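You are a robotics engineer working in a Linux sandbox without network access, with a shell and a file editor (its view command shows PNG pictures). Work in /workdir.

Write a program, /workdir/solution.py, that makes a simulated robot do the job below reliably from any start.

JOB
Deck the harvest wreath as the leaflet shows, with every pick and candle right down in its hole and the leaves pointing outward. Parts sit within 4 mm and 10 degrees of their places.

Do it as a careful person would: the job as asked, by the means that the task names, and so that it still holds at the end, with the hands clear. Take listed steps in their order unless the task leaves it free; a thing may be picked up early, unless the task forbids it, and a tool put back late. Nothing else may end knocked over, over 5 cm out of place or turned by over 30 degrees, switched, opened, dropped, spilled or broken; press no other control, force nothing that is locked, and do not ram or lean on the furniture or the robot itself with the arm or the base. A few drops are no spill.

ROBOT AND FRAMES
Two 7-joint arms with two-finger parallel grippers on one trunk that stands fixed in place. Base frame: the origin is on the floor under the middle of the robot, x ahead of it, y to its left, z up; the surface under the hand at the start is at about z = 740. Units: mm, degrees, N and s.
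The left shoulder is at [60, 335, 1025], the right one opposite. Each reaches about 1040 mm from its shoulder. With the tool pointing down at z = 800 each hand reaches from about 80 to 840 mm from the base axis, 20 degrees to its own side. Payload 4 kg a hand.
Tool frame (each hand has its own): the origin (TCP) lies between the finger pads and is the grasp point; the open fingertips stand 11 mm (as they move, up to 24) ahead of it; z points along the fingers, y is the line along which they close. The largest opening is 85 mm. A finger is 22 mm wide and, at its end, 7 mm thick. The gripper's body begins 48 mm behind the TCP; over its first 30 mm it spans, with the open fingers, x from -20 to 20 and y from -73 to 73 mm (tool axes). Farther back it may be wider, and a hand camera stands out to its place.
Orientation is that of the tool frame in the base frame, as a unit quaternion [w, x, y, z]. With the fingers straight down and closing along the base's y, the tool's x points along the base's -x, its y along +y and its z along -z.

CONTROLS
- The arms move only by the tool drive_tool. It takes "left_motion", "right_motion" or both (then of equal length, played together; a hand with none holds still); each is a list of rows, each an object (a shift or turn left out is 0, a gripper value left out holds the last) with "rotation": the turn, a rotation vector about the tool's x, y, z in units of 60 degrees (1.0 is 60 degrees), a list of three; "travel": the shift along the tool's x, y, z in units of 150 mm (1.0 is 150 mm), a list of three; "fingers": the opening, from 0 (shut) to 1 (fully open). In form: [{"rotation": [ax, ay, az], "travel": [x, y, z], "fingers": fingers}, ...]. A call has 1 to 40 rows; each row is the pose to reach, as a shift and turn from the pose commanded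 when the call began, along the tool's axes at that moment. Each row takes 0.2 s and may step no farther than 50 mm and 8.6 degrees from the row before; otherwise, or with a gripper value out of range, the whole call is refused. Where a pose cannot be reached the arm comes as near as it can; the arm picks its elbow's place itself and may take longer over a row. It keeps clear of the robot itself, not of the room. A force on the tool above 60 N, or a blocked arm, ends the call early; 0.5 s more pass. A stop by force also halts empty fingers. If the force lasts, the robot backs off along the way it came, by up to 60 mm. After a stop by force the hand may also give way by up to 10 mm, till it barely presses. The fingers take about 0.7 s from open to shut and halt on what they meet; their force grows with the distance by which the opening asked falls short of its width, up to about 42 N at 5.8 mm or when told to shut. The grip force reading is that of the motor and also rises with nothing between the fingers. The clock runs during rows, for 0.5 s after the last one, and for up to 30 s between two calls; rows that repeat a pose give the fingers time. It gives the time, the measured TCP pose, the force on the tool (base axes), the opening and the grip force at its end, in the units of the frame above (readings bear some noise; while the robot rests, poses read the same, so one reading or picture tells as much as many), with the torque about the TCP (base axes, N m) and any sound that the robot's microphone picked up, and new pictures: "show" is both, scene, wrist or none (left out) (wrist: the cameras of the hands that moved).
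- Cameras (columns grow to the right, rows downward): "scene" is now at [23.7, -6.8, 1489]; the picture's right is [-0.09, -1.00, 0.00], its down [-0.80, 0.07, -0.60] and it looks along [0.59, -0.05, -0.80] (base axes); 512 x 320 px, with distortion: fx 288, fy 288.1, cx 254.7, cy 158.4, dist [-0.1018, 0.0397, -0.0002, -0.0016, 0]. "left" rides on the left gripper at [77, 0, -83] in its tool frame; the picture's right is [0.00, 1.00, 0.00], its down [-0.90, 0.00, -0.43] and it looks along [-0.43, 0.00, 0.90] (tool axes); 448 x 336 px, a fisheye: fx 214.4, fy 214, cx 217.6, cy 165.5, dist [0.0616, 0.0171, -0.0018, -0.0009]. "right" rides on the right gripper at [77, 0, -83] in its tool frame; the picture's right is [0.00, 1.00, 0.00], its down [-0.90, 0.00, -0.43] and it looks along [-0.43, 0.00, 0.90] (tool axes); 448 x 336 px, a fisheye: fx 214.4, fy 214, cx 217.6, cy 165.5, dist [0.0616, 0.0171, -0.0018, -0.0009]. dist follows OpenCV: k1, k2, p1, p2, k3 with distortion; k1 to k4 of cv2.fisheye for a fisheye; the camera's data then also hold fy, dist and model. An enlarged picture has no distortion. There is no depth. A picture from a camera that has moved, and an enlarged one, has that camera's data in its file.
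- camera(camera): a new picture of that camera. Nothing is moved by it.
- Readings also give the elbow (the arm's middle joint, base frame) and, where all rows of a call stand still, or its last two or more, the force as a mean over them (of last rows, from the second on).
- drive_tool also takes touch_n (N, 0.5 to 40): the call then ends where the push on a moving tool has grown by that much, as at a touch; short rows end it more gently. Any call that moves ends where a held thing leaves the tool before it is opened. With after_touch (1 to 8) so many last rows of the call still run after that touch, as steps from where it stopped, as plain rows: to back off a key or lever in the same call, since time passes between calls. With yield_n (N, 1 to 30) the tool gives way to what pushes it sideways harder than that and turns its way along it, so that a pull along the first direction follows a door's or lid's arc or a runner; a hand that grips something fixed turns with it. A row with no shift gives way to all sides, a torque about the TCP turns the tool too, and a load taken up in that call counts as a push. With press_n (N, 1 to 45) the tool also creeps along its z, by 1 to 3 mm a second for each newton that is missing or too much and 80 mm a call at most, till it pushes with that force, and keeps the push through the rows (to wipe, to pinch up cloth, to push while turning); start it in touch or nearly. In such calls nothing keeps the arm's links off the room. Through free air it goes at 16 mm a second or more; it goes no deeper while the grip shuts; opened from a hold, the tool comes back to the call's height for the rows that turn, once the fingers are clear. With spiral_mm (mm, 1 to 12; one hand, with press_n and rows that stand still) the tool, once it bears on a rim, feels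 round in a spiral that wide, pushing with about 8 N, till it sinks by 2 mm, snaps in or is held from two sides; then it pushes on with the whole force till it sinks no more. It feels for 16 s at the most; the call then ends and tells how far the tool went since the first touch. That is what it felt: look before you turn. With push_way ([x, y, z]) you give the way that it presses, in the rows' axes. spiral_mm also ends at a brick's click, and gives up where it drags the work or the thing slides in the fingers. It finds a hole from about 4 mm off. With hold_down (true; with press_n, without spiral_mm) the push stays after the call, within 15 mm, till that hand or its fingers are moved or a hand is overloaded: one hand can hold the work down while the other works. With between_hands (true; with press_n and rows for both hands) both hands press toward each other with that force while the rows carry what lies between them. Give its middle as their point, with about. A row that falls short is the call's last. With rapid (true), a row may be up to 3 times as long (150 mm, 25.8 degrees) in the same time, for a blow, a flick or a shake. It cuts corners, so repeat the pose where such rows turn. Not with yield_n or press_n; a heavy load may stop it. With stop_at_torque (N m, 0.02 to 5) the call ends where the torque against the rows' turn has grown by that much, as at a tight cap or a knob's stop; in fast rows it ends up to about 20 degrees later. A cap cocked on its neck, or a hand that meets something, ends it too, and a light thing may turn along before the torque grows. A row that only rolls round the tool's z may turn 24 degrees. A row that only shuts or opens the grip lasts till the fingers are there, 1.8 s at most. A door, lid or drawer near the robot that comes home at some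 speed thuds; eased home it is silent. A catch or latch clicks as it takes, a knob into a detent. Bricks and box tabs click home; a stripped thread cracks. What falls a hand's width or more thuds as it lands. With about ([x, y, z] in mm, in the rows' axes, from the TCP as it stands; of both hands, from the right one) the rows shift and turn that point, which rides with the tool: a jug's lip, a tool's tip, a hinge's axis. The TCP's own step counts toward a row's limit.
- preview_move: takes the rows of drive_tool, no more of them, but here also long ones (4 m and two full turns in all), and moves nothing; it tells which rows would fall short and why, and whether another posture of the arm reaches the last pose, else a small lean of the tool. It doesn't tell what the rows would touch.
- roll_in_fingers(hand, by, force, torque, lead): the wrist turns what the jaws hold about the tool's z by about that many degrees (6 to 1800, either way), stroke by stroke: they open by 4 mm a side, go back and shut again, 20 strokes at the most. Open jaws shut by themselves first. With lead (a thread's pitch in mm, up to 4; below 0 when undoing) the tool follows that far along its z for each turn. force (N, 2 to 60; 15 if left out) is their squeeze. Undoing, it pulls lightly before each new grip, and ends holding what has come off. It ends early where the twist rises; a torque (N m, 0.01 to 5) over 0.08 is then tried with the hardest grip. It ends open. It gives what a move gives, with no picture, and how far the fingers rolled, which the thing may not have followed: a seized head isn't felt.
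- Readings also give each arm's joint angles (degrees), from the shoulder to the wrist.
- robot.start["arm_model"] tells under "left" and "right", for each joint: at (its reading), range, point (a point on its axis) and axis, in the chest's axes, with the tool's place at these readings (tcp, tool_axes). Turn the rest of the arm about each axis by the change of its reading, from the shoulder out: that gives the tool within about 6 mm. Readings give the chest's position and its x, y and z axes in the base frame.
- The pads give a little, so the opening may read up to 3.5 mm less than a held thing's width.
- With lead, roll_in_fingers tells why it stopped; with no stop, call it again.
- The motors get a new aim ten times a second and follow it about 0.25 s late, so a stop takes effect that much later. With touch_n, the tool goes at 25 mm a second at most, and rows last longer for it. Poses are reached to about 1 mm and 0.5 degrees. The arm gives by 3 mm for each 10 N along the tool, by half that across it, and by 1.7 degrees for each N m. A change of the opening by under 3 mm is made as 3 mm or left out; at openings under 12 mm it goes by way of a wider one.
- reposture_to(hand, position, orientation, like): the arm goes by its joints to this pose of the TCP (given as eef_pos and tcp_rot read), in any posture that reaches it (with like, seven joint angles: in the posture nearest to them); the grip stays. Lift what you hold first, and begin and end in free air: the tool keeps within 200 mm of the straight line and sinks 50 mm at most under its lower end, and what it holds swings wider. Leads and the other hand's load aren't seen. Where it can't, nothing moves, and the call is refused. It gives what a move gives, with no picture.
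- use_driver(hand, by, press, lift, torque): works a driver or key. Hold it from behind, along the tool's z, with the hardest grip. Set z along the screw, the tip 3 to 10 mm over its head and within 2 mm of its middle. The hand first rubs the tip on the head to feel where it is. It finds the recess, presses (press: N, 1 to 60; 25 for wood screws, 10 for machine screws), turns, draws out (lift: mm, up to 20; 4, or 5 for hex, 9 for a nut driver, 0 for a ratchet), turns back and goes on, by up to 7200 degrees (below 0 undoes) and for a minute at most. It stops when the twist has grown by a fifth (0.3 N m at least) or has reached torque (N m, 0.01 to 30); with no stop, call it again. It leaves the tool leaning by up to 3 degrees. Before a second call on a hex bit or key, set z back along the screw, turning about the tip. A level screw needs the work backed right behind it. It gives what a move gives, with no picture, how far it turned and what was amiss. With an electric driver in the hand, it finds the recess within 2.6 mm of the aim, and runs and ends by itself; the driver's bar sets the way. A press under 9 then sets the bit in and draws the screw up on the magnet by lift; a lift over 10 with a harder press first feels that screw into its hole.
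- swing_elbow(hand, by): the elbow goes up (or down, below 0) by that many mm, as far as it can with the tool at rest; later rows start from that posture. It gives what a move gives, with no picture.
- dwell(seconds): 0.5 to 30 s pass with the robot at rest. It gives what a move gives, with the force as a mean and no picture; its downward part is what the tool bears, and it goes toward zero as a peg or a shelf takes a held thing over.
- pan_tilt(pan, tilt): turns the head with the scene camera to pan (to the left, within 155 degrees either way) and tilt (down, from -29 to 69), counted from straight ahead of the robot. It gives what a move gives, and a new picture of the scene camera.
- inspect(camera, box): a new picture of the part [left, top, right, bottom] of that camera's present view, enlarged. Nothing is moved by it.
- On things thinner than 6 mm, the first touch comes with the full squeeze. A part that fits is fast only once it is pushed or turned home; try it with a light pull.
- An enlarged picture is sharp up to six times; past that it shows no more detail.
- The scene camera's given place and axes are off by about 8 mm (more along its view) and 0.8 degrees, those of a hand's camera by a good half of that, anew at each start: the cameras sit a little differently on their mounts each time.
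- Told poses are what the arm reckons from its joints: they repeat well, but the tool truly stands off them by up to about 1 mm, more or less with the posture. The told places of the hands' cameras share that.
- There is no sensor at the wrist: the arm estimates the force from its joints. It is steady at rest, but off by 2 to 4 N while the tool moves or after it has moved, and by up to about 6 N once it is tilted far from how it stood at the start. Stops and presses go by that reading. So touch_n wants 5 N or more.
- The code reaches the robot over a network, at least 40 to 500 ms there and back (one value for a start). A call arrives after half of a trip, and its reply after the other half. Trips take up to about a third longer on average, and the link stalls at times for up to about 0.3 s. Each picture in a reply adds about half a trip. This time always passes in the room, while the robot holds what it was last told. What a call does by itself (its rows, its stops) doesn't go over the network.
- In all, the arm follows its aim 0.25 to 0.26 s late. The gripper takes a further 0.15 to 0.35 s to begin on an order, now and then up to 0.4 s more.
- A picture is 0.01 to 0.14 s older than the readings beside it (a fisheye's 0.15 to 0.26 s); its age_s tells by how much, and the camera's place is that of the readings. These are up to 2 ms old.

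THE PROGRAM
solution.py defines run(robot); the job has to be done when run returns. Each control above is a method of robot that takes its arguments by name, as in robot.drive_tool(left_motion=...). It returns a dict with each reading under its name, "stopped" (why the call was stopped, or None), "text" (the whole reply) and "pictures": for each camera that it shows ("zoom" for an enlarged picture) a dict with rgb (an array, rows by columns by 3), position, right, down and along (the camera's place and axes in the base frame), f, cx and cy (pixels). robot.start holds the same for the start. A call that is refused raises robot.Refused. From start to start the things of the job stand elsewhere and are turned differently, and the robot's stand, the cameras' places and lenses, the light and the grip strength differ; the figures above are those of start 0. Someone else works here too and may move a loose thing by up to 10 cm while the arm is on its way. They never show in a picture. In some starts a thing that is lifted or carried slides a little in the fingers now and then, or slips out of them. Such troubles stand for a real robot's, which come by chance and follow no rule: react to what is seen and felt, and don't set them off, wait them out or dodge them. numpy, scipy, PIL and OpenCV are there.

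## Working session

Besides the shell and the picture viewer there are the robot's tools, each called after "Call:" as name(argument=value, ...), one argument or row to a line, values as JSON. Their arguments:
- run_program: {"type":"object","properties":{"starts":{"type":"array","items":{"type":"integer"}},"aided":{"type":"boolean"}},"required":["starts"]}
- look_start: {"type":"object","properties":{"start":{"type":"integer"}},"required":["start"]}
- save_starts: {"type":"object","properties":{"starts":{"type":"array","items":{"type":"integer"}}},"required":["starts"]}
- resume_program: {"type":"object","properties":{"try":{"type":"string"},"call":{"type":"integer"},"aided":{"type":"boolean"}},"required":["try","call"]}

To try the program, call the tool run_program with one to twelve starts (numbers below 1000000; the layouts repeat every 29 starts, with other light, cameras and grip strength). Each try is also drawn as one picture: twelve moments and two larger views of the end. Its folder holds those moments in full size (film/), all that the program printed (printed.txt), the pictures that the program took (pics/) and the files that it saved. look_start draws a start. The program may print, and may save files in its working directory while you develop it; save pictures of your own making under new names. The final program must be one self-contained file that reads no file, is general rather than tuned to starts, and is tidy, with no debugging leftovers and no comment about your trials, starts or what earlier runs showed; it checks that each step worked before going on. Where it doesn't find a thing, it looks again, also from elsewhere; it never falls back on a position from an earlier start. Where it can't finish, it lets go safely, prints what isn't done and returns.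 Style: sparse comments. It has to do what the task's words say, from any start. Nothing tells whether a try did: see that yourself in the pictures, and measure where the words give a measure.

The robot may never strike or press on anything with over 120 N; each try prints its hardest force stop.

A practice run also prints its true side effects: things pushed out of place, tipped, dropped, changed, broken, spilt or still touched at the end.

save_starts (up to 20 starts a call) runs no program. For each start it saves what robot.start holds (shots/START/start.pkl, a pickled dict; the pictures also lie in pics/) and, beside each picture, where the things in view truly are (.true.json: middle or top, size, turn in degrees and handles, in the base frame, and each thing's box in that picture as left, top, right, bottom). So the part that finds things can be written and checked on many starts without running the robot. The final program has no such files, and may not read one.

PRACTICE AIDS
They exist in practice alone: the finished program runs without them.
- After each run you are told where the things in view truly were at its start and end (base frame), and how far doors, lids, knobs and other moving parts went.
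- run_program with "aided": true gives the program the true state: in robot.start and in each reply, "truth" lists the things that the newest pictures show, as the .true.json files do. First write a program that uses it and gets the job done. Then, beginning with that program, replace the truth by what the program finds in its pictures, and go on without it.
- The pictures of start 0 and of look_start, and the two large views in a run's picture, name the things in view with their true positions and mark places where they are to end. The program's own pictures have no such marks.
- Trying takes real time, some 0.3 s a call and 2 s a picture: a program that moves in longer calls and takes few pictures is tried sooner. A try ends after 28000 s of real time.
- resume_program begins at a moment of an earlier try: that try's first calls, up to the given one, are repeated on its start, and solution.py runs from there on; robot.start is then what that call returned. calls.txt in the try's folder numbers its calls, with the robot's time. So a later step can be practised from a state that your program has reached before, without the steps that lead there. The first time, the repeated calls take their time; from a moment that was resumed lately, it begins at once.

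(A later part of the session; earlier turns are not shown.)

Call:
run_program(
  starts=[1013,1014,1021,1022,1023,1024,1025,1026,1027,1028,1030,1032],
  aided=true,
)

```text
start 1013: the program ran to its end; ended at 1027 s after 554 calls; force stops 0; side effects: none; picture: runs/037_start1013/film.png
truly, at the start (base frame, mm): vine wreath ring middle [620.0, -2.0, 762.0], turned 178.0 degrees; beeswax candle middle [645.0, 260.0, 792.0], turned -90.0 degrees; red leaf pick middle [411.0, 296.0, 745.0], turned 87.0 degrees; orange pumpkin pick middle [449.0, 172.0, 766.0], turned 105.0 degrees; pine cone pick middle [640.0, 175.0, 783.0], turned -90.0 degrees; beeswax candle middle [710.0, 260.0, 792.0], turned -90.0 degrees; yellow leaf pick middle [559.0, 266.0, 763.0], turned 172.0 degrees; white pumpkin pick middle [570.0, 175.0, 777.0], turned -90.0 degrees; pine cone pick middle [710.0, 175.0, 783.0], turned -90.0 degrees; beeswax candle middle [645.0, -290.0, 792.0], turned -90.0 degrees; red leaf pick middle [435.0, -336.0, 745.0], turned -161.0 degrees; orange pumpkin pick middle [473.0, -207.0, 775.0], turned -74.0 degrees; pine cone pick middle [665.0, -157.0, 765.0], turned -16.0 degrees; beeswax candle middle [710.0, -290.0, 792.0], turned -90.0 degrees; yellow leaf pick middle [537.0, -302.0, 763.0], turned 19.0 degrees; white pumpkin pick middle [570.0, -205.0, 777.0], turned -90.0 degrees
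truly, at the end (base frame, mm): vine wreath ring middle [620.0, -2.0, 762.0], turned 178.0 degrees; beeswax candle middle [694.0, 68.0, 797.0], turned -121.0 degrees; red leaf pick middle [730.0, -51.0, 784.0], turned -115.0 degrees; orange pumpkin pick middle [518.0, 1.0, 783.0], turned -33.0 degrees; pine cone pick middle [715.0, 35.0, 789.0], turned -89.0 degrees; beeswax candle middle [549.0, 72.0, 797.0], turned -161.0 degrees; yellow leaf pick middle [571.0, -112.0, 784.0], turned 157.0 degrees; white pumpkin pick middle [622.0, 100.0, 783.0], turned -50.0 degrees; pine cone pick middle [657.0, -97.0, 789.0], turned -62.0 degrees; beeswax candle middle [546.0, -72.0, 797.0], turned -24.0 degrees; red leaf pick middle [509.0, 47.0, 784.0], turned 67.0 degrees; orange pumpkin pick middle [722.0, -4.0, 783.0], turned -151.0 degrees; pine cone pick middle [583.0, 93.0, 789.0], turned -144.0 degrees; beeswax candle middle [690.0, -75.0, 797.0], turned -47.0 degrees; yellow leaf pick middle [669.0, 109.0, 784.0], turned -23.0 degrees; white pumpkin pick middle [618.0, -104.0, 783.0], turned -116.0 degrees
The wreath is decked.

start 1014: the program ran to its end; ended at 1534 s after 880 calls; force stops 0; side effects: none; picture: runs/037_start1014/film.png
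truly, at the start (base frame, mm): vine wreath ring middle [605.0, -15.0, 762.0], turned -90.0 degrees; beeswax candle middle [645.0, 260.0, 792.0], turned -90.0 degrees; red leaf pick middle [471.0, 269.0, 758.0], turned -148.0 degrees; orange pumpkin pick middle [425.0, 181.0, 759.0], turned -112.0 degrees; pine cone pick middle [640.0, 175.0, 783.0], turned -90.0 degrees; beeswax candle middle [710.0, 260.0, 792.0], turned -90.0 degrees; yellow leaf pick middle [570.0, 278.0, 779.0], turned 0.0 degrees; white pumpkin pick middle [566.0, 193.0, 777.0], turned -87.0 degrees; pine cone pick middle [757.0, 184.0, 761.0], turned 81.0 degrees; beeswax candle middle [645.0, -290.0, 792.0], turned -90.0 degrees; red leaf pick middle [548.0, -386.0, 745.0], turned -57.0 degrees; orange pumpkin pick middle [441.0, -225.0, 766.0], turned 23.0 degrees; pine cone pick middle [640.0, -205.0, 783.0], turned -90.0 degrees; beeswax candle middle [710.0, -290.0, 792.0], turned -90.0 degrees; yellow leaf pick middle [570.0, -308.0, 779.0], turned -180.0 degrees; white pumpkin pick middle [570.0, -205.0, 777.0], turned -90.0 degrees
truly, at the end (base frame, mm): vine wreath ring middle [605.0, -15.0, 762.0], turned -90.0 degrees; beeswax candle middle [677.0, 57.0, 797.0], turned -106.0 degrees; red leaf pick middle [494.0, 31.0, 785.0], turned 66.0 degrees; orange pumpkin pick middle [707.0, -14.0, 783.0], turned 126.0 degrees; pine cone pick middle [566.0, 79.0, 789.0], turned 4.0 degrees; beeswax candle middle [533.0, 58.0, 797.0], turned -88.0 degrees; yellow leaf pick middle [653.0, 96.0, 784.0], turned -26.0 degrees; white pumpkin pick middle [605.0, 88.0, 783.0], turned -1.0 degrees; pine cone pick middle [699.0, 24.0, 789.0], turned -71.0 degrees; beeswax candle middle [678.0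, -87.0, 797.0], turned -85.0 degrees; red leaf pick middle [717.0, -61.0, 784.0], turned -112.0 degrees; orange pumpkin pick middle [503.0, -15.0, 783.0], turned -143.0 degrees; pine cone pick middle [644.0, -109.0, 789.0], turned -83.0 degrees; beeswax candle middle [533.0, -86.0, 797.0], turned -41.0 degrees; yellow leaf pick middle [560.0, -127.0, 784.0], turned 162.0 degrees; white pumpkin pick middle [605.0, -117.0, 783.0], turned -61.0 degrees
Trying again, as the red leaf has moved.
Trying again, as the red leaf has moved.
The wreath is decked.

start 1021: the program ran to its end; ended at 886 s after 510 calls; force stops 0; side effects: none; picture: runs/037_start1021/film.png
truly, at the start (base frame, mm): vine wreath ring middle [605.0, -15.0, 762.0], turned -90.0 degrees; beeswax candle middle [645.0, 260.0, 792.0], turned -90.0 degrees; red leaf pick middle [435.0, 213.0, 749.0], turned -115.0 degrees; orange pumpkin pick middle [467.0, 159.0, 775.0], turned -25.0 degrees; pine cone pick middle [640.0, 175.0, 783.0], turned -90.0 degrees; beeswax candle middle [710.0, 260.0, 792.0], turned -90.0 degrees; yellow leaf pick middle [551.0, 281.0, 763.0], turned 116.0 degrees; white pumpkin pick middle [570.0, 175.0, 777.0], turned -90.0 degrees; pine cone pick middle [710.0, 175.0, 783.0], turned -90.0 degrees; beeswax candle middle [645.0, -290.0, 792.0], turned -90.0 degrees; red leaf pick middle [387.0, -303.0, 745.0], turned 120.0 degrees; orange pumpkin pick middle [433.0, -134.0, 766.0], turned 152.0 degrees; pine cone pick middle [640.0, -205.0, 783.0], turned -90.0 degrees; beeswax candle middle [710.0, -290.0, 792.0], turned -90.0 degrees; yellow leaf pick middle [570.0, -308.0, 779.0], turned -180.0 degrees; white pumpkin pick middle [581.0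, -186.0, 777.0], turned 168.0 degrees
truly, at the end (base frame, mm): vine wreath ring middle [627.0, -35.0, 762.0], turned -90.0 degrees; beeswax candle middle [555.0, 37.0, 797.0], turned -155.0 degrees; red leaf pick middle [517.0, 11.0, 785.0], turned 67.0 degrees; orange pumpkin pick middle [525.0, -35.0, 783.0], turned -22.0 degrees; pine cone pick middle [588.0, 60.0, 789.0], turned -1.0 degrees; beeswax candle middle [700.0, 37.0, 797.0], turned -59.0 degrees; yellow leaf pick middle [673.0, 77.0, 784.0], turned -23.0 degrees; white pumpkin pick middle [627.0, 67.0, 783.0], turned 0.0 degrees; pine cone pick middle [722.0, 4.0, 789.0], turned -105.0 degrees; beeswax candle middle [700.0, -107.0, 797.0], turned -84.0 degrees; red leaf pick middle [738.0, -82.0, 784.0], turned -114.0 degrees; orange pumpkin pick middle [729.0, -34.0, 783.0], turned 107.0 degrees; pine cone pick middle [666.0, -129.0, 789.0], turned -50.0 degrees; beeswax candle middle [555.0, -106.0, 797.0], turned -18.0 degrees; yellow leaf pick middle [579.0, -145.0, 785.0], turned 153.0 degrees; white pumpkin pick middle [628.0, -137.0, 783.0], turned 110.0 degrees
Trying again, as the yellow leaf has moved.
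The wreath is decked.

start 1022: the program ran to its end; ended at 1292 s after 596 calls; force stops 0; side effects: none; picture: runs/037_start1022/film.png
truly, at the start (base frame, mm): vine wreath ring middle [605.0, -115.0, 762.0], turned -90.0 degrees; beeswax candle middle [645.0, 160.0, 792.0], turned -90.0 degrees; red leaf pick middle [477.0, 153.0, 751.0], turned 46.0 degrees; orange pumpkin pick middle [500.0, 75.0, 777.0], turned -90.0 degrees; pine cone pick middle [640.0, 75.0, 783.0], turned -90.0 degrees; beeswax candle middle [710.0, 160.0, 792.0], turned -90.0 degrees; yellow leaf pick middle [570.0, 178.0, 779.0], turned 0.0 degrees; white pumpkin pick middle [570.0, 103.0, 775.0], turned 91.0 degrees; pine cone pick middle [710.0, 75.0, 783.0], turned -90.0 degrees; beeswax candle middle [645.0, -390.0, 792.0], turned -90.0 degrees; red leaf pick middle [511.0, -435.0, 758.0], turned -3.0 degrees; orange pumpkin pick middle [413.0, -335.0, 766.0], turned 176.0 degrees; pine cone pick middle [640.0, -305.0, 783.0], turned -90.0 degrees; beeswax candle middle [710.0, -390.0, 792.0], turned -90.0 degrees; yellow leaf pick middle [570.0, -408.0, 779.0], turned -180.0 degrees; white pumpkin pick middle [570.0, -305.0, 777.0], turned -90.0 degrees
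truly, at the end (base frame, mm): vine wreath ring middle [605.0, -115.0, 762.0], turned -90.0 degrees; beeswax candle middle [533.0, -43.0, 797.0], turned -165.0 degrees; red leaf pick middle [494.0, -69.0, 785.0], turned 67.0 degrees; orange pumpkin pick middle [503.0, -115.0, 783.0], turned 12.0 degrees; pine cone pick middle [566.0, -20.0, 789.0], turned 24.0 degrees; beeswax candle middle [677.0, -43.0, 797.0], turned -161.0 degrees; yellow leaf pick middle [650.0, -3.0, 784.0], turned -19.0 degrees; white pumpkin pick middle [605.0, -13.0, 783.0], turned -158.0 degrees; pine cone pick middle [699.0, -76.0, 789.0], turned -102.0 degrees; beeswax candle middle [678.0, -187.0, 797.0], turned -4.0 degrees; red leaf pick middle [716.0, -162.0, 785.0], turned -116.0 degrees; orange pumpkin pick middle [707.0, -114.0, 783.0], turned 124.0 degrees; pine cone pick middle [510.0, -154.0, 789.0], turned -160.0 degrees; beeswax candle middle [533.0, -187.0, 797.0], turned 143.0 degrees; yellow leaf pick middle [560.0, -226.0, 785.0], turned 160.0 degrees; white pumpkin pick middle [606.0, -217.0, 783.0], turned -137.0 degrees
Trying again, as the red leaf has moved.
The wreath is decked.

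start 1023: the program ran to its end; ended at 998 s after 484 calls; force stops 0; side effects: none; picture: runs/037_start1023/film.png
truly, at the start (base frame, mm): vine wreath ring middle [619.0, -32.0, 762.0], turned 2.0 degrees; beeswax candle middle [645.0, 260.0, 792.0], turned -90.0 degrees; red leaf pick middle [411.0, 235.0, 745.0], turned 162.0 degrees; orange pumpkin pick middle [468.0, 143.0, 775.0], turned 168.0 degrees; pine cone pick middle [640.0, 175.0, 783.0], turned -90.0 degrees; beeswax candle middle [710.0, 260.0, 792.0], turned -90.0 degrees; yellow leaf pick middle [532.0, 310.0, 752.0], turned 46.0 degrees; white pumpkin pick middle [572.0, 154.0, 776.0], turned 95.0 degrees; pine cone pick middle [710.0, 175.0, 783.0], turned -90.0 degrees; beeswax candle middle [645.0, -290.0, 792.0], turned -90.0 degrees; red leaf pick middle [402.0, -338.0, 745.0], turned 145.0 degrees; orange pumpkin pick middle [453.0, -250.0, 766.0], turned -67.0 degrees; pine cone pick middle [640.0, -205.0, 783.0], turned -90.0 degrees; beeswax candle middle [710.0, -290.0, 792.0], turned -90.0 degrees; yellow leaf pick middle [551.0, -342.0, 750.0], turned 177.0 degrees; white pumpkin pick middle [570.0, -205.0, 777.0], turned -90.0 degrees
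truly, at the end (base frame, mm): vine wreath ring middle [619.0, -32.0, 762.0], turned 2.0 degrees; beeswax candle middle [545.0, 37.0, 797.0], turned -47.0 degrees; red leaf pick middle [506.0, 11.0, 784.0], turned 69.0 degrees; orange pumpkin pick middle [517.0, -36.0, 783.0], turned -154.0 degrees; pine cone pick middle [577.0, 61.0, 789.0], turned 18.0 degrees; beeswax candle middle [689.0, 42.0, 797.0], turned -94.0 degrees; yellow leaf pick middle [662.0, 81.0, 784.0], turned -23.0 degrees; white pumpkin pick middle [615.0, 70.0, 783.0], turned -178.0 degrees; pine cone pick middle [712.0, 11.0, 789.0], turned -82.0 degrees; beeswax candle middle [694.0, -102.0, 797.0], turned -101.0 degrees; red leaf pick middle [733.0, -73.0, 784.0], turned -108.0 degrees; orange pumpkin pick middle [721.0, -28.0, 783.0], turned 13.0 degrees; pine cone pick middle [662.0, -125.0, 789.0], turned -110.0 degrees; beeswax candle middle [550.0, -106.0, 797.0], turned -21.0 degrees; yellow leaf pick middle [577.0, -145.0, 785.0], turned 160.0 degrees; white pumpkin pick middle [623.0, -134.0, 783.0], turned -79.0 degrees
The wreath is decked.

start 1024: the program ran to its end; ended at 1189 s after 579 calls; force stops 0; side effects: none; picture: runs/037_start1024/film.png
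truly, at the start (base frame, mm): vine wreath ring middle [705.0, -72.0, 762.0], turned -90.0 degrees; beeswax candle middle [746.0, 203.0, 792.0], turned -90.0 degrees; red leaf pick middle [489.0, 205.0, 745.0], turned 101.0 degrees; orange pumpkin pick middle [511.0, 102.0, 766.0], turned 47.0 degrees; pine cone pick middle [741.0, 118.0, 783.0], turned -90.0 degrees; beeswax candle middle [811.0, 203.0, 792.0], turned -90.0 degrees; yellow leaf pick middle [686.0, 171.0, 754.0], turned -104.0 degrees; white pumpkin pick middle [671.0, 118.0, 777.0], turned -90.0 degrees; pine cone pick middle [858.0, 126.0, 761.0], turned 99.0 degrees; beeswax candle middle [744.0, -347.0, 792.0], turned -90.0 degrees; red leaf pick middle [558.0, -393.0, 750.0], turned 55.0 degrees; orange pumpkin pick middle [595.0, -301.0, 764.0], turned -125.0 degrees; pine cone pick middle [739.0, -262.0, 783.0], turned -90.0 degrees; beeswax candle middle [809.0, -347.0, 792.0], turned -90.0 degrees; yellow leaf pick middle [669.0, -364.0, 779.0], turned 180.0 degrees; white pumpkin pick middle [669.0, -262.0, 777.0], turned -90.0 degrees
truly, at the end (base frame, mm): vine wreath ring middle [705.0, -72.0, 762.0], turned -90.0 degrees; beeswax candle middle [777.0, 0.0, 797.0], turned -133.0 degrees; red leaf pick middle [594.0, -25.0, 785.0], turned 68.0 degrees; orange pumpkin pick middle [603.0, -72.0, 783.0], turned -32.0 degrees; pine cone pick middle [666.0, 22.0, 789.0], turned -49.0 degrees; beeswax candle middle [777.0, -144.0, 797.0], turned -90.0 degrees; yellow leaf pick middle [752.0, 39.0, 785.0], turned -23.0 degrees; white pumpkin pick middle [705.0, 30.0, 783.0], turned -137.0 degrees; pine cone pick middle [799.0, -34.0, 789.0], turned 24.0 degrees; beeswax candle middle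 [634.0, 1.0, 797.0], turned -62.0 degrees; red leaf pick middle [816.0, -119.0, 784.0], turned -113.0 degrees; orange pumpkin pick middle [807.0, -72.0, 783.0], turned 34.0 degrees; pine cone pick middle [744.0, -166.0, 789.0], turned -100.0 degrees; beeswax candle middle [632.0, -143.0, 797.0], turned 0.0 degrees; yellow leaf pick middle [657.0, -183.0, 784.0], turned 154.0 degrees; white pumpkin pick middle [705.0, -174.0, 783.0], turned -142.0 degrees
The wreath is decked.

start 1025: the program ran to its end; ended at 983 s after 554 calls; force stops 0; side effects: none; picture: runs/037_start1025/film.png
truly, at the start (base frame, mm): vine wreath ring middle [666.0, -26.0, 762.0], turned 5.0 degrees; beeswax candle middle [695.0, 260.0, 792.0], turned -90.0 degrees; red leaf pick middle [524.0, 254.0, 750.0], turned 39.0 degrees; orange pumpkin pick middle [472.0, 167.0, 766.0], turned -152.0 degrees; pine cone pick middle [690.0, 175.0, 783.0], turned -90.0 degrees; beeswax candle middle [760.0, 260.0, 792.0], turned -90.0 degrees; yellow leaf pick middle [628.0, 254.0, 763.0], turned 22.0 degrees; white pumpkin pick middle [607.0, 146.0, 775.0], turned 145.0 degrees; pine cone pick middle [760.0, 175.0, 783.0], turned -90.0 degrees; beeswax candle middle [695.0, -290.0, 792.0], turned -90.0 degrees; red leaf pick middle [504.0, -380.0, 745.0], turned 122.0 degrees; orange pumpkin pick middle [518.0, -236.0, 775.0], turned 158.0 degrees; pine cone pick middle [690.0, -205.0, 783.0], turned -90.0 degrees; beeswax candle middle [760.0, -290.0, 792.0], turned -90.0 degrees; yellow leaf pick middle [634.0, -313.0, 760.0], turned -6.0 degrees; white pumpkin pick middle [608.0, -224.0, 777.0], turned -36.0 degrees
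truly, at the end (base frame, mm): vine wreath ring middle [666.0, -26.0, 762.0], turned 5.0 degrees; beeswax candle middle [589.0, 41.0, 797.0], turned -63.0 degrees; red leaf pick middle [551.0, 11.0, 785.0], turned 74.0 degrees; orange pumpkin pick middle [564.0, -34.0, 783.0], turned -140.0 degrees; pine cone pick middle [619.0, 65.0, 789.0], turned -76.0 degrees; beeswax candle middle [732.0, 52.0, 797.0], turned -116.0 degrees; yellow leaf pick middle [704.0, 89.0, 785.0], turned -21.0 degrees; white pumpkin pick middle [657.0, 76.0, 783.0], turned -111.0 degrees; pine cone pick middle [756.0, 21.0, 789.0], turned -151.0 degrees; beeswax candle middle [600.0, -103.0, 797.0], turned -20.0 degrees; red leaf pick middle [781.0, -64.0, 784.0], turned -111.0 degrees; orange pumpkin pick middle [768.0, -17.0, 783.0], turned -133.0 degrees; pine cone pick middle [713.0, -117.0, 789.0], turned -89.0 degrees; beeswax candle middle [743.0, -92.0, 797.0], turned -87.0 degrees; yellow leaf pick middle [628.0, -140.0, 784.0], turned 159.0 degrees; white pumpkin pick middle [675.0, -128.0, 783.0], turned -20.0 degrees
The wreath is decked.

start 1026: the program ran to its end; ended at 1166 s after 528 calls; force stops 0; side effects: none; picture: runs/037_start1026/film.png
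truly, at the start (base frame, mm): vine wreath ring middle [612.0, -60.0, 762.0], turned -91.0 degrees; beeswax candle middle [655.0, 214.0, 792.0], turned -91.0 degrees; red leaf pick middle [507.0, 237.0, 763.0], turned -178.0 degrees; orange pumpkin pick middle [524.0, 176.0, 767.0], turned 179.0 degrees; pine cone pick middle [649.0, 129.0, 783.0], turned -91.0 degrees; beeswax candle middle [720.0, 213.0, 792.0], turned -91.0 degrees; yellow leaf pick middle [581.0, 233.0, 779.0], turned -1.0 degrees; white pumpkin pick middle [579.0, 130.0, 777.0], turned -91.0 degrees; pine cone pick middle [763.0, 137.0, 766.0], turned 108.0 degrees; beeswax candle middle [649.0, -336.0, 792.0], turned -91.0 degrees; red leaf pick middle [457.0, -396.0, 745.0], turned 42.0 degrees; orange pumpkin pick middle [417.0, -285.0, 766.0], turned 96.0 degrees; pine cone pick middle [645.0, -251.0, 783.0], turned -91.0 degrees; beeswax candle middle [714.0, -337.0, 792.0], turned -91.0 degrees; yellow leaf pick middle [574.0, -353.0, 779.0], turned 179.0 degrees; white pumpkin pick middle [554.0, -294.0, 775.0], turned -11.0 degrees
truly, at the end (base frame, mm): vine wreath ring middle [612.0, -60.0, 762.0], turned -91.0 degrees; beeswax candle middle [686.0, 11.0, 797.0], turned -135.0 degrees; red leaf pick middle [501.0, -14.0, 784.0], turned 69.0 degrees; orange pumpkin pick middle [510.0, -60.0, 783.0], turned -32.0 degrees; pine cone pick middle [575.0, 34.0, 789.0], turned 21.0 degrees; beeswax candle middle [541.0, 12.0, 797.0], turned 135.0 degrees; yellow leaf pick middle [565.0, -171.0, 785.0], turned 157.0 degrees; white pumpkin pick middle [613.0, 42.0, 783.0], turned -154.0 degrees; pine cone pick middle [707.0, -22.0, 789.0], turned 176.0 degrees; beeswax candle middle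 [684.0, -133.0, 797.0], turned -73.0 degrees; red leaf pick middle [723.0, -108.0, 785.0], turned -114.0 degrees; orange pumpkin pick middle [715.0, -61.0, 783.0], turned 9.0 degrees; pine cone pick middle [651.0, -155.0, 789.0], turned -108.0 degrees; beeswax candle middle [540.0, -131.0, 797.0], turned -17.0 degrees; yellow leaf pick middle [660.0, 51.0, 784.0], turned -24.0 degrees; white pumpkin pick middle [612.0, -163.0, 783.0], turned 78.0 degrees
The wreath is decked.

start 1027: the program ran to its end; ended at 925 s after 497 calls; force stops 0; side effects: none; picture: runs/037_start1027/film.png
truly, at the start (base frame, mm): vine wreath ring middle [605.0, 35.0, 762.0], turned -90.0 degrees; beeswax candle middle [645.0, 310.0, 792.0], turned -90.0 degrees; red leaf pick middle [411.0, 336.0, 745.0], turned 117.0 degrees; orange pumpkin pick middle [460.0, 242.0, 766.0], turned -16.0 degrees; pine cone pick middle [640.0, 225.0, 783.0], turned -90.0 degrees; beeswax candle middle [710.0, 310.0, 792.0], turned -90.0 degrees; yellow leaf pick middle [575.0, 314.0, 763.0], turned 86.0 degrees; white pumpkin pick middle [570.0, 225.0, 777.0], turned -90.0 degrees; pine cone pick middle [710.0, 225.0, 783.0], turned -90.0 degrees; beeswax candle middle [645.0, -240.0, 792.0], turned -90.0 degrees; red leaf pick middle [511.0, -315.0, 747.0], turned -86.0 degrees; orange pumpkin pick middle [430.0, -129.0, 766.0], turned -20.0 degrees; pine cone pick middle [640.0, -155.0, 783.0], turned -90.0 degrees; beeswax candle middle [710.0, -240.0, 792.0], turned -90.0 degrees; yellow leaf pick middle [570.0, -258.0, 779.0], turned 180.0 degrees; white pumpkin pick middle [570.0, -155.0, 777.0], turned -90.0 degrees
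truly, at the end (base frame, mm): vine wreath ring middle [605.0, 35.0, 762.0], turned -90.0 degrees; beeswax candle middle [533.0, 107.0, 797.0], turned -82.0 degrees; red leaf pick middle [493.0, 81.0, 784.0], turned 69.0 degrees; orange pumpkin pick middle [503.0, 35.0, 783.0], turned -92.0 degrees; pine cone pick middle [566.0, 129.0, 789.0], turned 26.0 degrees; beeswax candle middle [678.0, 107.0, 797.0], turned -40.0 degrees; yellow leaf pick middle [559.0, -77.0, 784.0], turned 159.0 degrees; white pumpkin pick middle [605.0, 137.0, 783.0], turned -2.0 degrees; pine cone pick middle [699.0, 74.0, 789.0], turned -93.0 degrees; beeswax candle middle [678.0, -37.0, 797.0], turned -115.0 degrees; red leaf pick middle [716.0, -11.0, 785.0], turned -112.0 degrees; orange pumpkin pick middle [707.0, 36.0, 783.0], turned -25.0 degrees; pine cone pick middle [511.0, -4.0, 789.0], turned -175.0 degrees; beeswax candle middle [533.0, -37.0, 797.0], turned -27.0 degrees; yellow leaf pick middle [652.0, 147.0, 784.0], turned -23.0 degrees; white pumpkin pick middle [606.0, -67.0, 783.0], turned -79.0 degrees
The wreath is decked.

start 1028: the program ran to its end; ended at 1671 s after 850 calls; force stops 0; side effects: none; picture: runs/037_start1028/film.png
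truly, at the start (base frame, mm): vine wreath ring middle [617.0, -128.0, 762.0], turned -90.0 degrees; beeswax candle middle [656.0, 147.0, 792.0], turned -90.0 degrees; red leaf pick middle [436.0, 121.0, 745.0], turned 162.0 degrees; orange pumpkin pick middle [455.0, 38.0, 766.0], turned 3.0 degrees; pine cone pick middle [651.0, 62.0, 783.0], turned -90.0 degrees; beeswax candle middle [721.0, 147.0, 792.0], turned -90.0 degrees; yellow leaf pick middle [593.0, 139.0, 760.0], turned -14.0 degrees; white pumpkin pick middle [581.0, 62.0, 777.0], turned -90.0 degrees; pine cone pick middle [721.0, 62.0, 783.0], turned -90.0 degrees; beeswax candle middle [658.0, -403.0, 792.0], turned -90.0 degrees; red leaf pick middle [513.0, -421.0, 779.0], turned -180.0 degrees; orange pumpkin pick middle [453.0, -377.0, 766.0], turned -69.0 degrees; pine cone pick middle [652.0, -318.0, 783.0], turned -90.0 degrees; beeswax candle middle [723.0, -403.0, 792.0], turned -90.0 degrees; yellow leaf pick middle [572.0, -474.0, 749.0], turned -35.0 degrees; white pumpkin pick middle [573.0, -338.0, 777.0], turned 90.0 degrees
truly, at the end (base frame, mm): vine wreath ring middle [617.0, -128.0, 762.0], turned -90.0 degrees; beeswax candle middle [544.0, -57.0, 797.0], turned -135.0 degrees; red leaf pick middle [505.0, -83.0, 784.0], turned 68.0 degrees; orange pumpkin pick middle [515.0, -129.0, 783.0], turned -17.0 degrees; pine cone pick middle [577.0, -34.0, 789.0], turned 21.0 degrees; beeswax candle middle [689.0, -56.0, 797.0], turned -80.0 degrees; yellow leaf pick middle [572.0, -241.0, 784.0], turned 161.0 degrees; white pumpkin pick middle [616.0, -26.0, 783.0], turned -59.0 degrees; pine cone pick middle [711.0, -89.0, 789.0], turned -118.0 degrees; beeswax candle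 middle [689.0, -200.0, 797.0], turned -67.0 degrees; red leaf pick middle [729.0, -174.0, 784.0], turned -112.0 degrees; orange pumpkin pick middle [719.0, -127.0, 783.0], turned -48.0 degrees; pine cone pick middle [523.0, -168.0, 789.0], turned -162.0 degrees; beeswax candle middle [545.0, -201.0, 797.0], turned -47.0 degrees; yellow leaf pick middle [663.0, -16.0, 784.0], turned -23.0 degrees; white pumpkin pick middle [618.0, -230.0, 783.0], turned 136.0 degrees
Trying again, as the yellow leaf has moved.
Trying again, as the yellow leaf has moved.
Trying again, as the yellow leaf has moved.
Trying again, as the yellow leaf slipped.
Trying again, as the yellow leaf has moved.
The wreath is decked.

start 1030: the program ran to its end; ended at 804 s after 475 calls; force stops 0; side effects: none; picture: runs/037_start1030/film.png
truly, at the start (base frame, mm): vine wreath ring middle [605.0, -15.0, 762.0], turned -90.0 degrees; beeswax candle middle [645.0, 260.0, 792.0], turned -90.0 degrees; red leaf pick middle [457.0, 257.0, 758.0], turned -102.0 degrees; orange pumpkin pick middle [410.0, 157.0, 766.0], turned -160.0 degrees; pine cone pick middle [640.0, 175.0, 783.0], turned -90.0 degrees; beeswax candle middle [710.0, 260.0, 792.0], turned -90.0 degrees; yellow leaf pick middle [570.0, 278.0, 779.0], turned 0.0 degrees; white pumpkin pick middle [570.0, 175.0, 777.0], turned -90.0 degrees; pine cone pick middle [710.0, 175.0, 783.0], turned -90.0 degrees; beeswax candle middle [645.0, -290.0, 792.0], turned -90.0 degrees; red leaf pick middle [448.0, -347.0, 748.0], turned -107.0 degrees; orange pumpkin pick middle [404.0, -185.0, 766.0], turned 7.0 degrees; pine cone pick middle [640.0, -205.0, 783.0], turned -90.0 degrees; beeswax candle middle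 [710.0, -290.0, 792.0], turned -90.0 degrees; yellow leaf pick middle [594.0, -350.0, 754.0], turned -97.0 degrees; white pumpkin pick middle [570.0, -205.0, 777.0], turned -90.0 degrees
truly, at the end (base frame, mm): vine wreath ring middle [605.0, -15.0, 762.0], turned -90.0 degrees; beeswax candle middle [533.0, 57.0, 797.0], turned -14.0 degrees; red leaf pick middle [494.0, 30.0, 785.0], turned 70.0 degrees; orange pumpkin pick middle [503.0, -16.0, 783.0], turned -86.0 degrees; pine cone pick middle [566.0, 79.0, 789.0], turned 28.0 degrees; beeswax candle middle [677.0, 57.0, 797.0], turned -71.0 degrees; yellow leaf pick middle [652.0, 96.0, 785.0], turned -25.0 degrees; white pumpkin pick middle [605.0, 87.0, 783.0], turned -84.0 degrees; pine cone pick middle [699.0, 24.0, 789.0], turned -123.0 degrees; beeswax candle middle [533.0, -87.0, 797.0], turned -42.0 degrees; red leaf pick middle [717.0, -61.0, 784.0], turned -111.0 degrees; orange pumpkin pick middle [707.0, -15.0, 783.0], turned 57.0 degrees; pine cone pick middle [511.0, -54.0, 789.0], turned -53.0 degrees; beeswax candle middle [678.0, -88.0, 797.0], turned -72.0 degrees; yellow leaf pick middle [559.0, -127.0, 784.0], turned 157.0 degrees; white pumpkin pick middle [606.0, -117.0, 783.0], turned -82.0 degrees
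The wreath is decked.

start 1032: the program ran to its end; ended at 978 s after 502 calls; force stops 0; side effects: none; picture: runs/037_start1032/film.png
truly, at the start (base frame, mm): vine wreath ring middle [607.0, -21.0, 762.0], turned -90.0 degrees; beeswax candle middle [646.0, 254.0, 792.0], turned -90.0 degrees; red leaf pick middle [495.0, 250.0, 763.0], turned -98.0 degrees; orange pumpkin pick middle [450.0, 182.0, 766.0], turned -99.0 degrees; pine cone pick middle [641.0, 169.0, 783.0], turned -90.0 degrees; beeswax candle middle [711.0, 254.0, 792.0], turned -90.0 degrees; yellow leaf pick middle [591.0, 234.0, 754.0], turned -70.0 degrees; white pumpkin pick middle [571.0, 168.0, 777.0], turned -90.0 degrees; pine cone pick middle [711.0, 169.0, 783.0], turned -90.0 degrees; beeswax candle middle [648.0, -296.0, 792.0], turned -90.0 degrees; red leaf pick middle [500.0, -337.0, 754.0], turned -121.0 degrees; orange pumpkin pick middle [477.0, -246.0, 775.0], turned -168.0 degrees; pine cone pick middle [643.0, -211.0, 783.0], turned -90.0 degrees; beeswax candle middle [713.0, -296.0, 792.0], turned -90.0 degrees; yellow leaf pick middle [573.0, -314.0, 779.0], turned -180.0 degrees; white pumpkin pick middle [573.0, -212.0, 777.0], turned -90.0 degrees
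truly, at the end (base frame, mm): vine wreath ring middle [607.0, -21.0, 762.0], turned -90.0 degrees; beeswax candle middle [679.0, 51.0, 797.0], turned 62.0 degrees; red leaf pick middle [719.0, -66.0, 784.0], turned -110.0 degrees; orange pumpkin pick middle [505.0, -22.0, 783.0], turned 165.0 degrees; pine cone pick middle [568.0, 73.0, 789.0], turned 39.0 degrees; beeswax candle middle [535.0, 51.0, 797.0], turned -64.0 degrees; yellow leaf pick middle [562.0, -133.0, 785.0], turned 159.0 degrees; white pumpkin pick middle [606.0, 81.0, 783.0], turned -136.0 degrees; pine cone pick middle [701.0, 18.0, 789.0], turned -81.0 degrees; beeswax candle middle [535.0, -94.0, 797.0], turned 137.0 degrees; red leaf pick middle [495.0, 24.0, 784.0], turned 69.0 degrees; orange pumpkin pick middle [709.0, -21.0, 783.0], turned -49.0 degrees; pine cone pick middle [513.0, -61.0, 789.0], turned -33.0 degrees; beeswax candle middle [679.0, -93.0, 797.0], turned -64.0 degrees; yellow leaf pick middle [652.0, 91.0, 784.0], turned -22.0 degrees; white pumpkin pick middle [608.0, -124.0, 783.0], turned -114.0 degrees
The wreath is decked.
```

```bash
cd /workdir; python sm.py 037 -v | grep -v -E ' rims | own ' | cut -c1-170; grep -E 'rise|no route' runs/037_*/dbg.txt | cut -c10-200; cp -r src src_v6
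```

```text
1013(L27) t1024 pick17 rest1 meas5 miss0 reseat0 trouble0 lost0 | OK  leaves 0/5 2/5 2/5 2/5 dz 1 ring [620.0, -2.0] | The wreath is decked.
1014(L28) t1533 pick24 rest6 meas13 miss29 reseat0 trouble2 lost0 | OK  leaves 0/5 4/5 -2/3 -4/5 dz 1 ring [605.0, -15.0] | The wreath is decked.
      313 v38 f12 insert 8 15.52 [-0.36 0.62] [-0.8 0.6 3.1]
      466 v61 f27 insert 8 16.66 [0.31 0.46] [ 0.2 -0.1 1.9]
      487 v66 f31 insert 8 16.84 [ 0.55 -0.12] [0.2 0. 1.7]
      491 v66 f31 insert 8 16.84 [1.65 0.08] [ 0.5 -0.5 1.6]
      495 v66 f31 insert 8 16.74 [0.85 1.88] [-0.3 -0.6 1.7]
      499 v66 f31 insert 8 16.74 [-1.45 1.58] [0.1 0.3 1.1]
      503 v66 f31 insert 8 16.94 [-1.15 -0.72] [0.6 0.2 1.4]
      507 v66 f31 insert 8 16.74 [ 0.55 -0.72] [ 0.4 -0.5 2.4]
      542 v76 f39 insert 8 16.94 [-0.36 0.42] [0.4 0.2 2. ]
      546 v76 f39 insert 8 16.64 [ 4.44 -0.18] [ 0.1 -0.7 1. ]
      550 v76 f39 insert 8 17.04 [3.14 3.72] [-0.5 1.2 2.3]
      554 v76 f39 insert 8 16.94 [-0.96 4.52] [1. 0.4 1.3]
      558 v76 f39 insert 8 17.04 [-4.86 2.42] [0.1 0.1 2.9]
      562 v76 f39 insert 8 17.04 [-5.06 -2.18] [ 0.5 -0.1 2.1]
      566 v76 f39 insert 8 16.94 [-0.76 -5.08] [-0.1 0.6 2. ]
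      632 v83 f45 insert 0 16.05 [ 0.2 -0.71] [0.2 1.2 2. ]
      655 v88 f49 insert 0 16.17 [-0.21 0.58] [-0.1 1.6 1.7]
      659 v88 f49 insert 0 16.27 [ 2.09 -0.42] [-0.1 1.1 2.1]
      663 v88 f49 insert 0 16.37 [0.89 1.48] [-1.6 1.5 0.8]
      667 v88 f49 insert 0 16.07 [-1.41 1.68] [-1.2 1.9 2.8]
      671 v88 f49 insert 0 16.27 [-1.51 -1.32] [0.2 1.5 2. ]
      676 v88 f49 insert 0 15.87 [ 0.79 -1.52] [-1.4 1.9 1.3]
      700 v93 f53 insert 0 16.22 [0.1 0.19] [0.2 2.3 3.3]
      704 v93 f53 insert 0 15.92 [ 3.9 -1.11] [-0.1 2.4 1.2]
      708 v93 f53 insert 0 16.42 [1.8 2.59] [-1. 0.9 1.5]
      712 v93 f53 insert 0 16.22 [-1.5 2.39] [0.5 1.8 2. ]
      716 v93 f53 insert 0 16.52 [-3.5 -0.21] [0.1 2.4 1.2]
      720 v93 f53 insert 0 16.32 [-2.4 -2.71] [-0.7 2.1 3.4]
      1174 v138 f79 insert 1 13.51 [ 4.02 -1.55] [-0.7 -0.7 18.9]
      1243 v145 f85 TROUBLE the red leaf has moved
      1270 v149 f86 TROUBLE the red leaf has moved
1021(L6) t884 pick17 rest0 meas4 miss0 reseat0 trouble1 lost1 | OK  leaves -2/5 -4/4 0/0 0/5 dz 1 ring [627.0, -35.0] | The wreath is decked.
      184 v26 f4 ring at [627.28 -35.27 775.06] [ 0 1 2 3 8 9 10 11 12 13 14 15]
      514 v72 f37 TROUBLE the yellow leaf has moved
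1022(L7) t1287 pick20 rest3 meas3 miss1 reseat0 trouble1 lost0 | OK  leaves -4/4 2/4 0/4 4/5 dz 1 ring [605.0, -115.0] | The wreath is decked.
      626 v67 f32 insert 13 16.13 [ 0.82 -0.23] [-0.1 0.2 1.3]
      881 v86 f43 TROUBLE the red leaf has moved
1023(L8) t994 pick16 rest0 meas3 miss0 reseat0 trouble0 lost0 | OK  leaves 2/5 0/3 0/5 -2/5 dz 1 ring [619.0, -32.0] | The wreath is decked.
1024(L9) t1186 pick18 rest2 meas4 miss0 reseat0 trouble0 lost0 | OK  leaves 0/5 -4/5 0/4 0/3 dz 1 ring [705.0, -72.0] | The wreath is decked.
1025(L10) t981 pick18 rest2 meas4 miss0 reseat0 trouble0 lost0 | OK  leaves -4/5 -4/5 2/4 -4/4 dz 1 ring [666.0, -26.0] | The wreath is decked.
1026(L11) t1161 pick17 rest1 meas4 miss0 reseat0 trouble0 lost0 | OK  leaves 0/3 0/3 2/5 0/5 dz 1 ring [612.0, -60.0] | The wreath is decked.
1027(L12) t922 pick16 rest0 meas3 miss1 reseat0 trouble0 lost0 | OK  leaves 0/4 2/5 2/5 0/5 dz 1 ring [605.0, 35.0] | The wreath is decked.
      636 v75 f38 insert 13 20.06 [0.31 0.52] [ 1.2 -0.1 -0.5]
1028(L13) t1668 pick24 rest4 meas11 miss12 reseat0 trouble6 lost0 | OK  leaves 0/5 4/5 0/5 0/5 dz 1 ring [617.0, -128.0] | The wreath is decked.
      21 v2 f0 stop left REACH [651.6 19.3 933.4]
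      24 v2 f0 TROUBLE the left arm has no clear way
      625 v75 f38 TROUBLE the yellow leaf has moved
      718 v86 f44 insert 1 17.22 [0.26 0.06] [0.1 0.3 0.8]
      723 v86 f44 insert 1 18.02 [1.86 0.16] [-0.6 -0.5 2. ]
      727 v86 f44 insert 1 16.22 [0.06 0.26] [-1.2 0.5 0.9]
      854 v96 f52 TROUBLE the yellow leaf has moved
      903 v100 f53 TROUBLE the yellow leaf has moved
      1037 v110 f56 insert 5 16.08 [-0.5 0.46] [ 0. -1.1 0.6]
      1071 v113 f59 stop right stopped in row 14 (right hand): the held thing left the tool; the commanded pose is now th [402.65 0.48 
      1075 v113 f59 TROUBLE the yellow leaf slipped
      1108 v117 f60 TROUBLE the yellow leaf has moved
      1376 v148 f75 insert 2 14.74 [-0.16 -0.14] [-2.1 -1.9 1.7]
      1422 v153 f79 insert 2 22.15 [-0.26 -0.29] [-1.3 -1.8 2.1]
      1426 v153 f79 insert 2 23.55 [ 1.14 -0.39] [-1.2 -0.5 0.8]
      1430 v153 f79 insert 2 23.45 [0.54 2.11] [-1.6 -1.4 -0.3]
      1434 v153 f79 insert 2 22.55 [-1.26 0.81] [-2. -1.4 -0.1]
      1439 v153 f79 insert 2 19.45 [-1.96 -0.99] [-2. -2.4 -0.7]
      1443 v153 f79 insert 2 22.75 [ 0.24 -1.59] [-0.8 -1.3 0.5]
      1525 v163 f87 insert 2 2.50 [0.33 0.2 ] [-3.7 -3. 11.1]
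1030(L15) t803 pick16 rest0 meas2 miss0 reseat0 trouble1 lost0 | OK  leaves 2/5 0/4 2/1 -2/4 dz 1 ring [605.0, -15.0] | The wreath is decked.
      56 v7 f0 TROUBLE the right arm refused a move (it found no way there; nothing moved)
1032(L17) t975 pick17 rest1 meas2 miss0 reseat0 trouble0 lost0 | OK  leaves 2/5 2/3 2/5 0/5 dz 1 ring [607.0, -21.0] | The wreath is decked.
start1028/dbg.txt:   21 c  2 v2 f0   no route left [ 526.89 -185.47  943.69] [ 0.45  0.35 -0.82] (array([[ 58.58,  70.26, -30.11,  17.46,  62.82, 102.36, -32.72]]), array([12.46])) [32.]
start1028/dbg.txt:   21 c  2 v2 f0   rise left [651.6  19.3 933.4] [  8.  55.  -8.  52. -34.  76.  50.] [ 32.   483.53] [ 32.  448.2]
```

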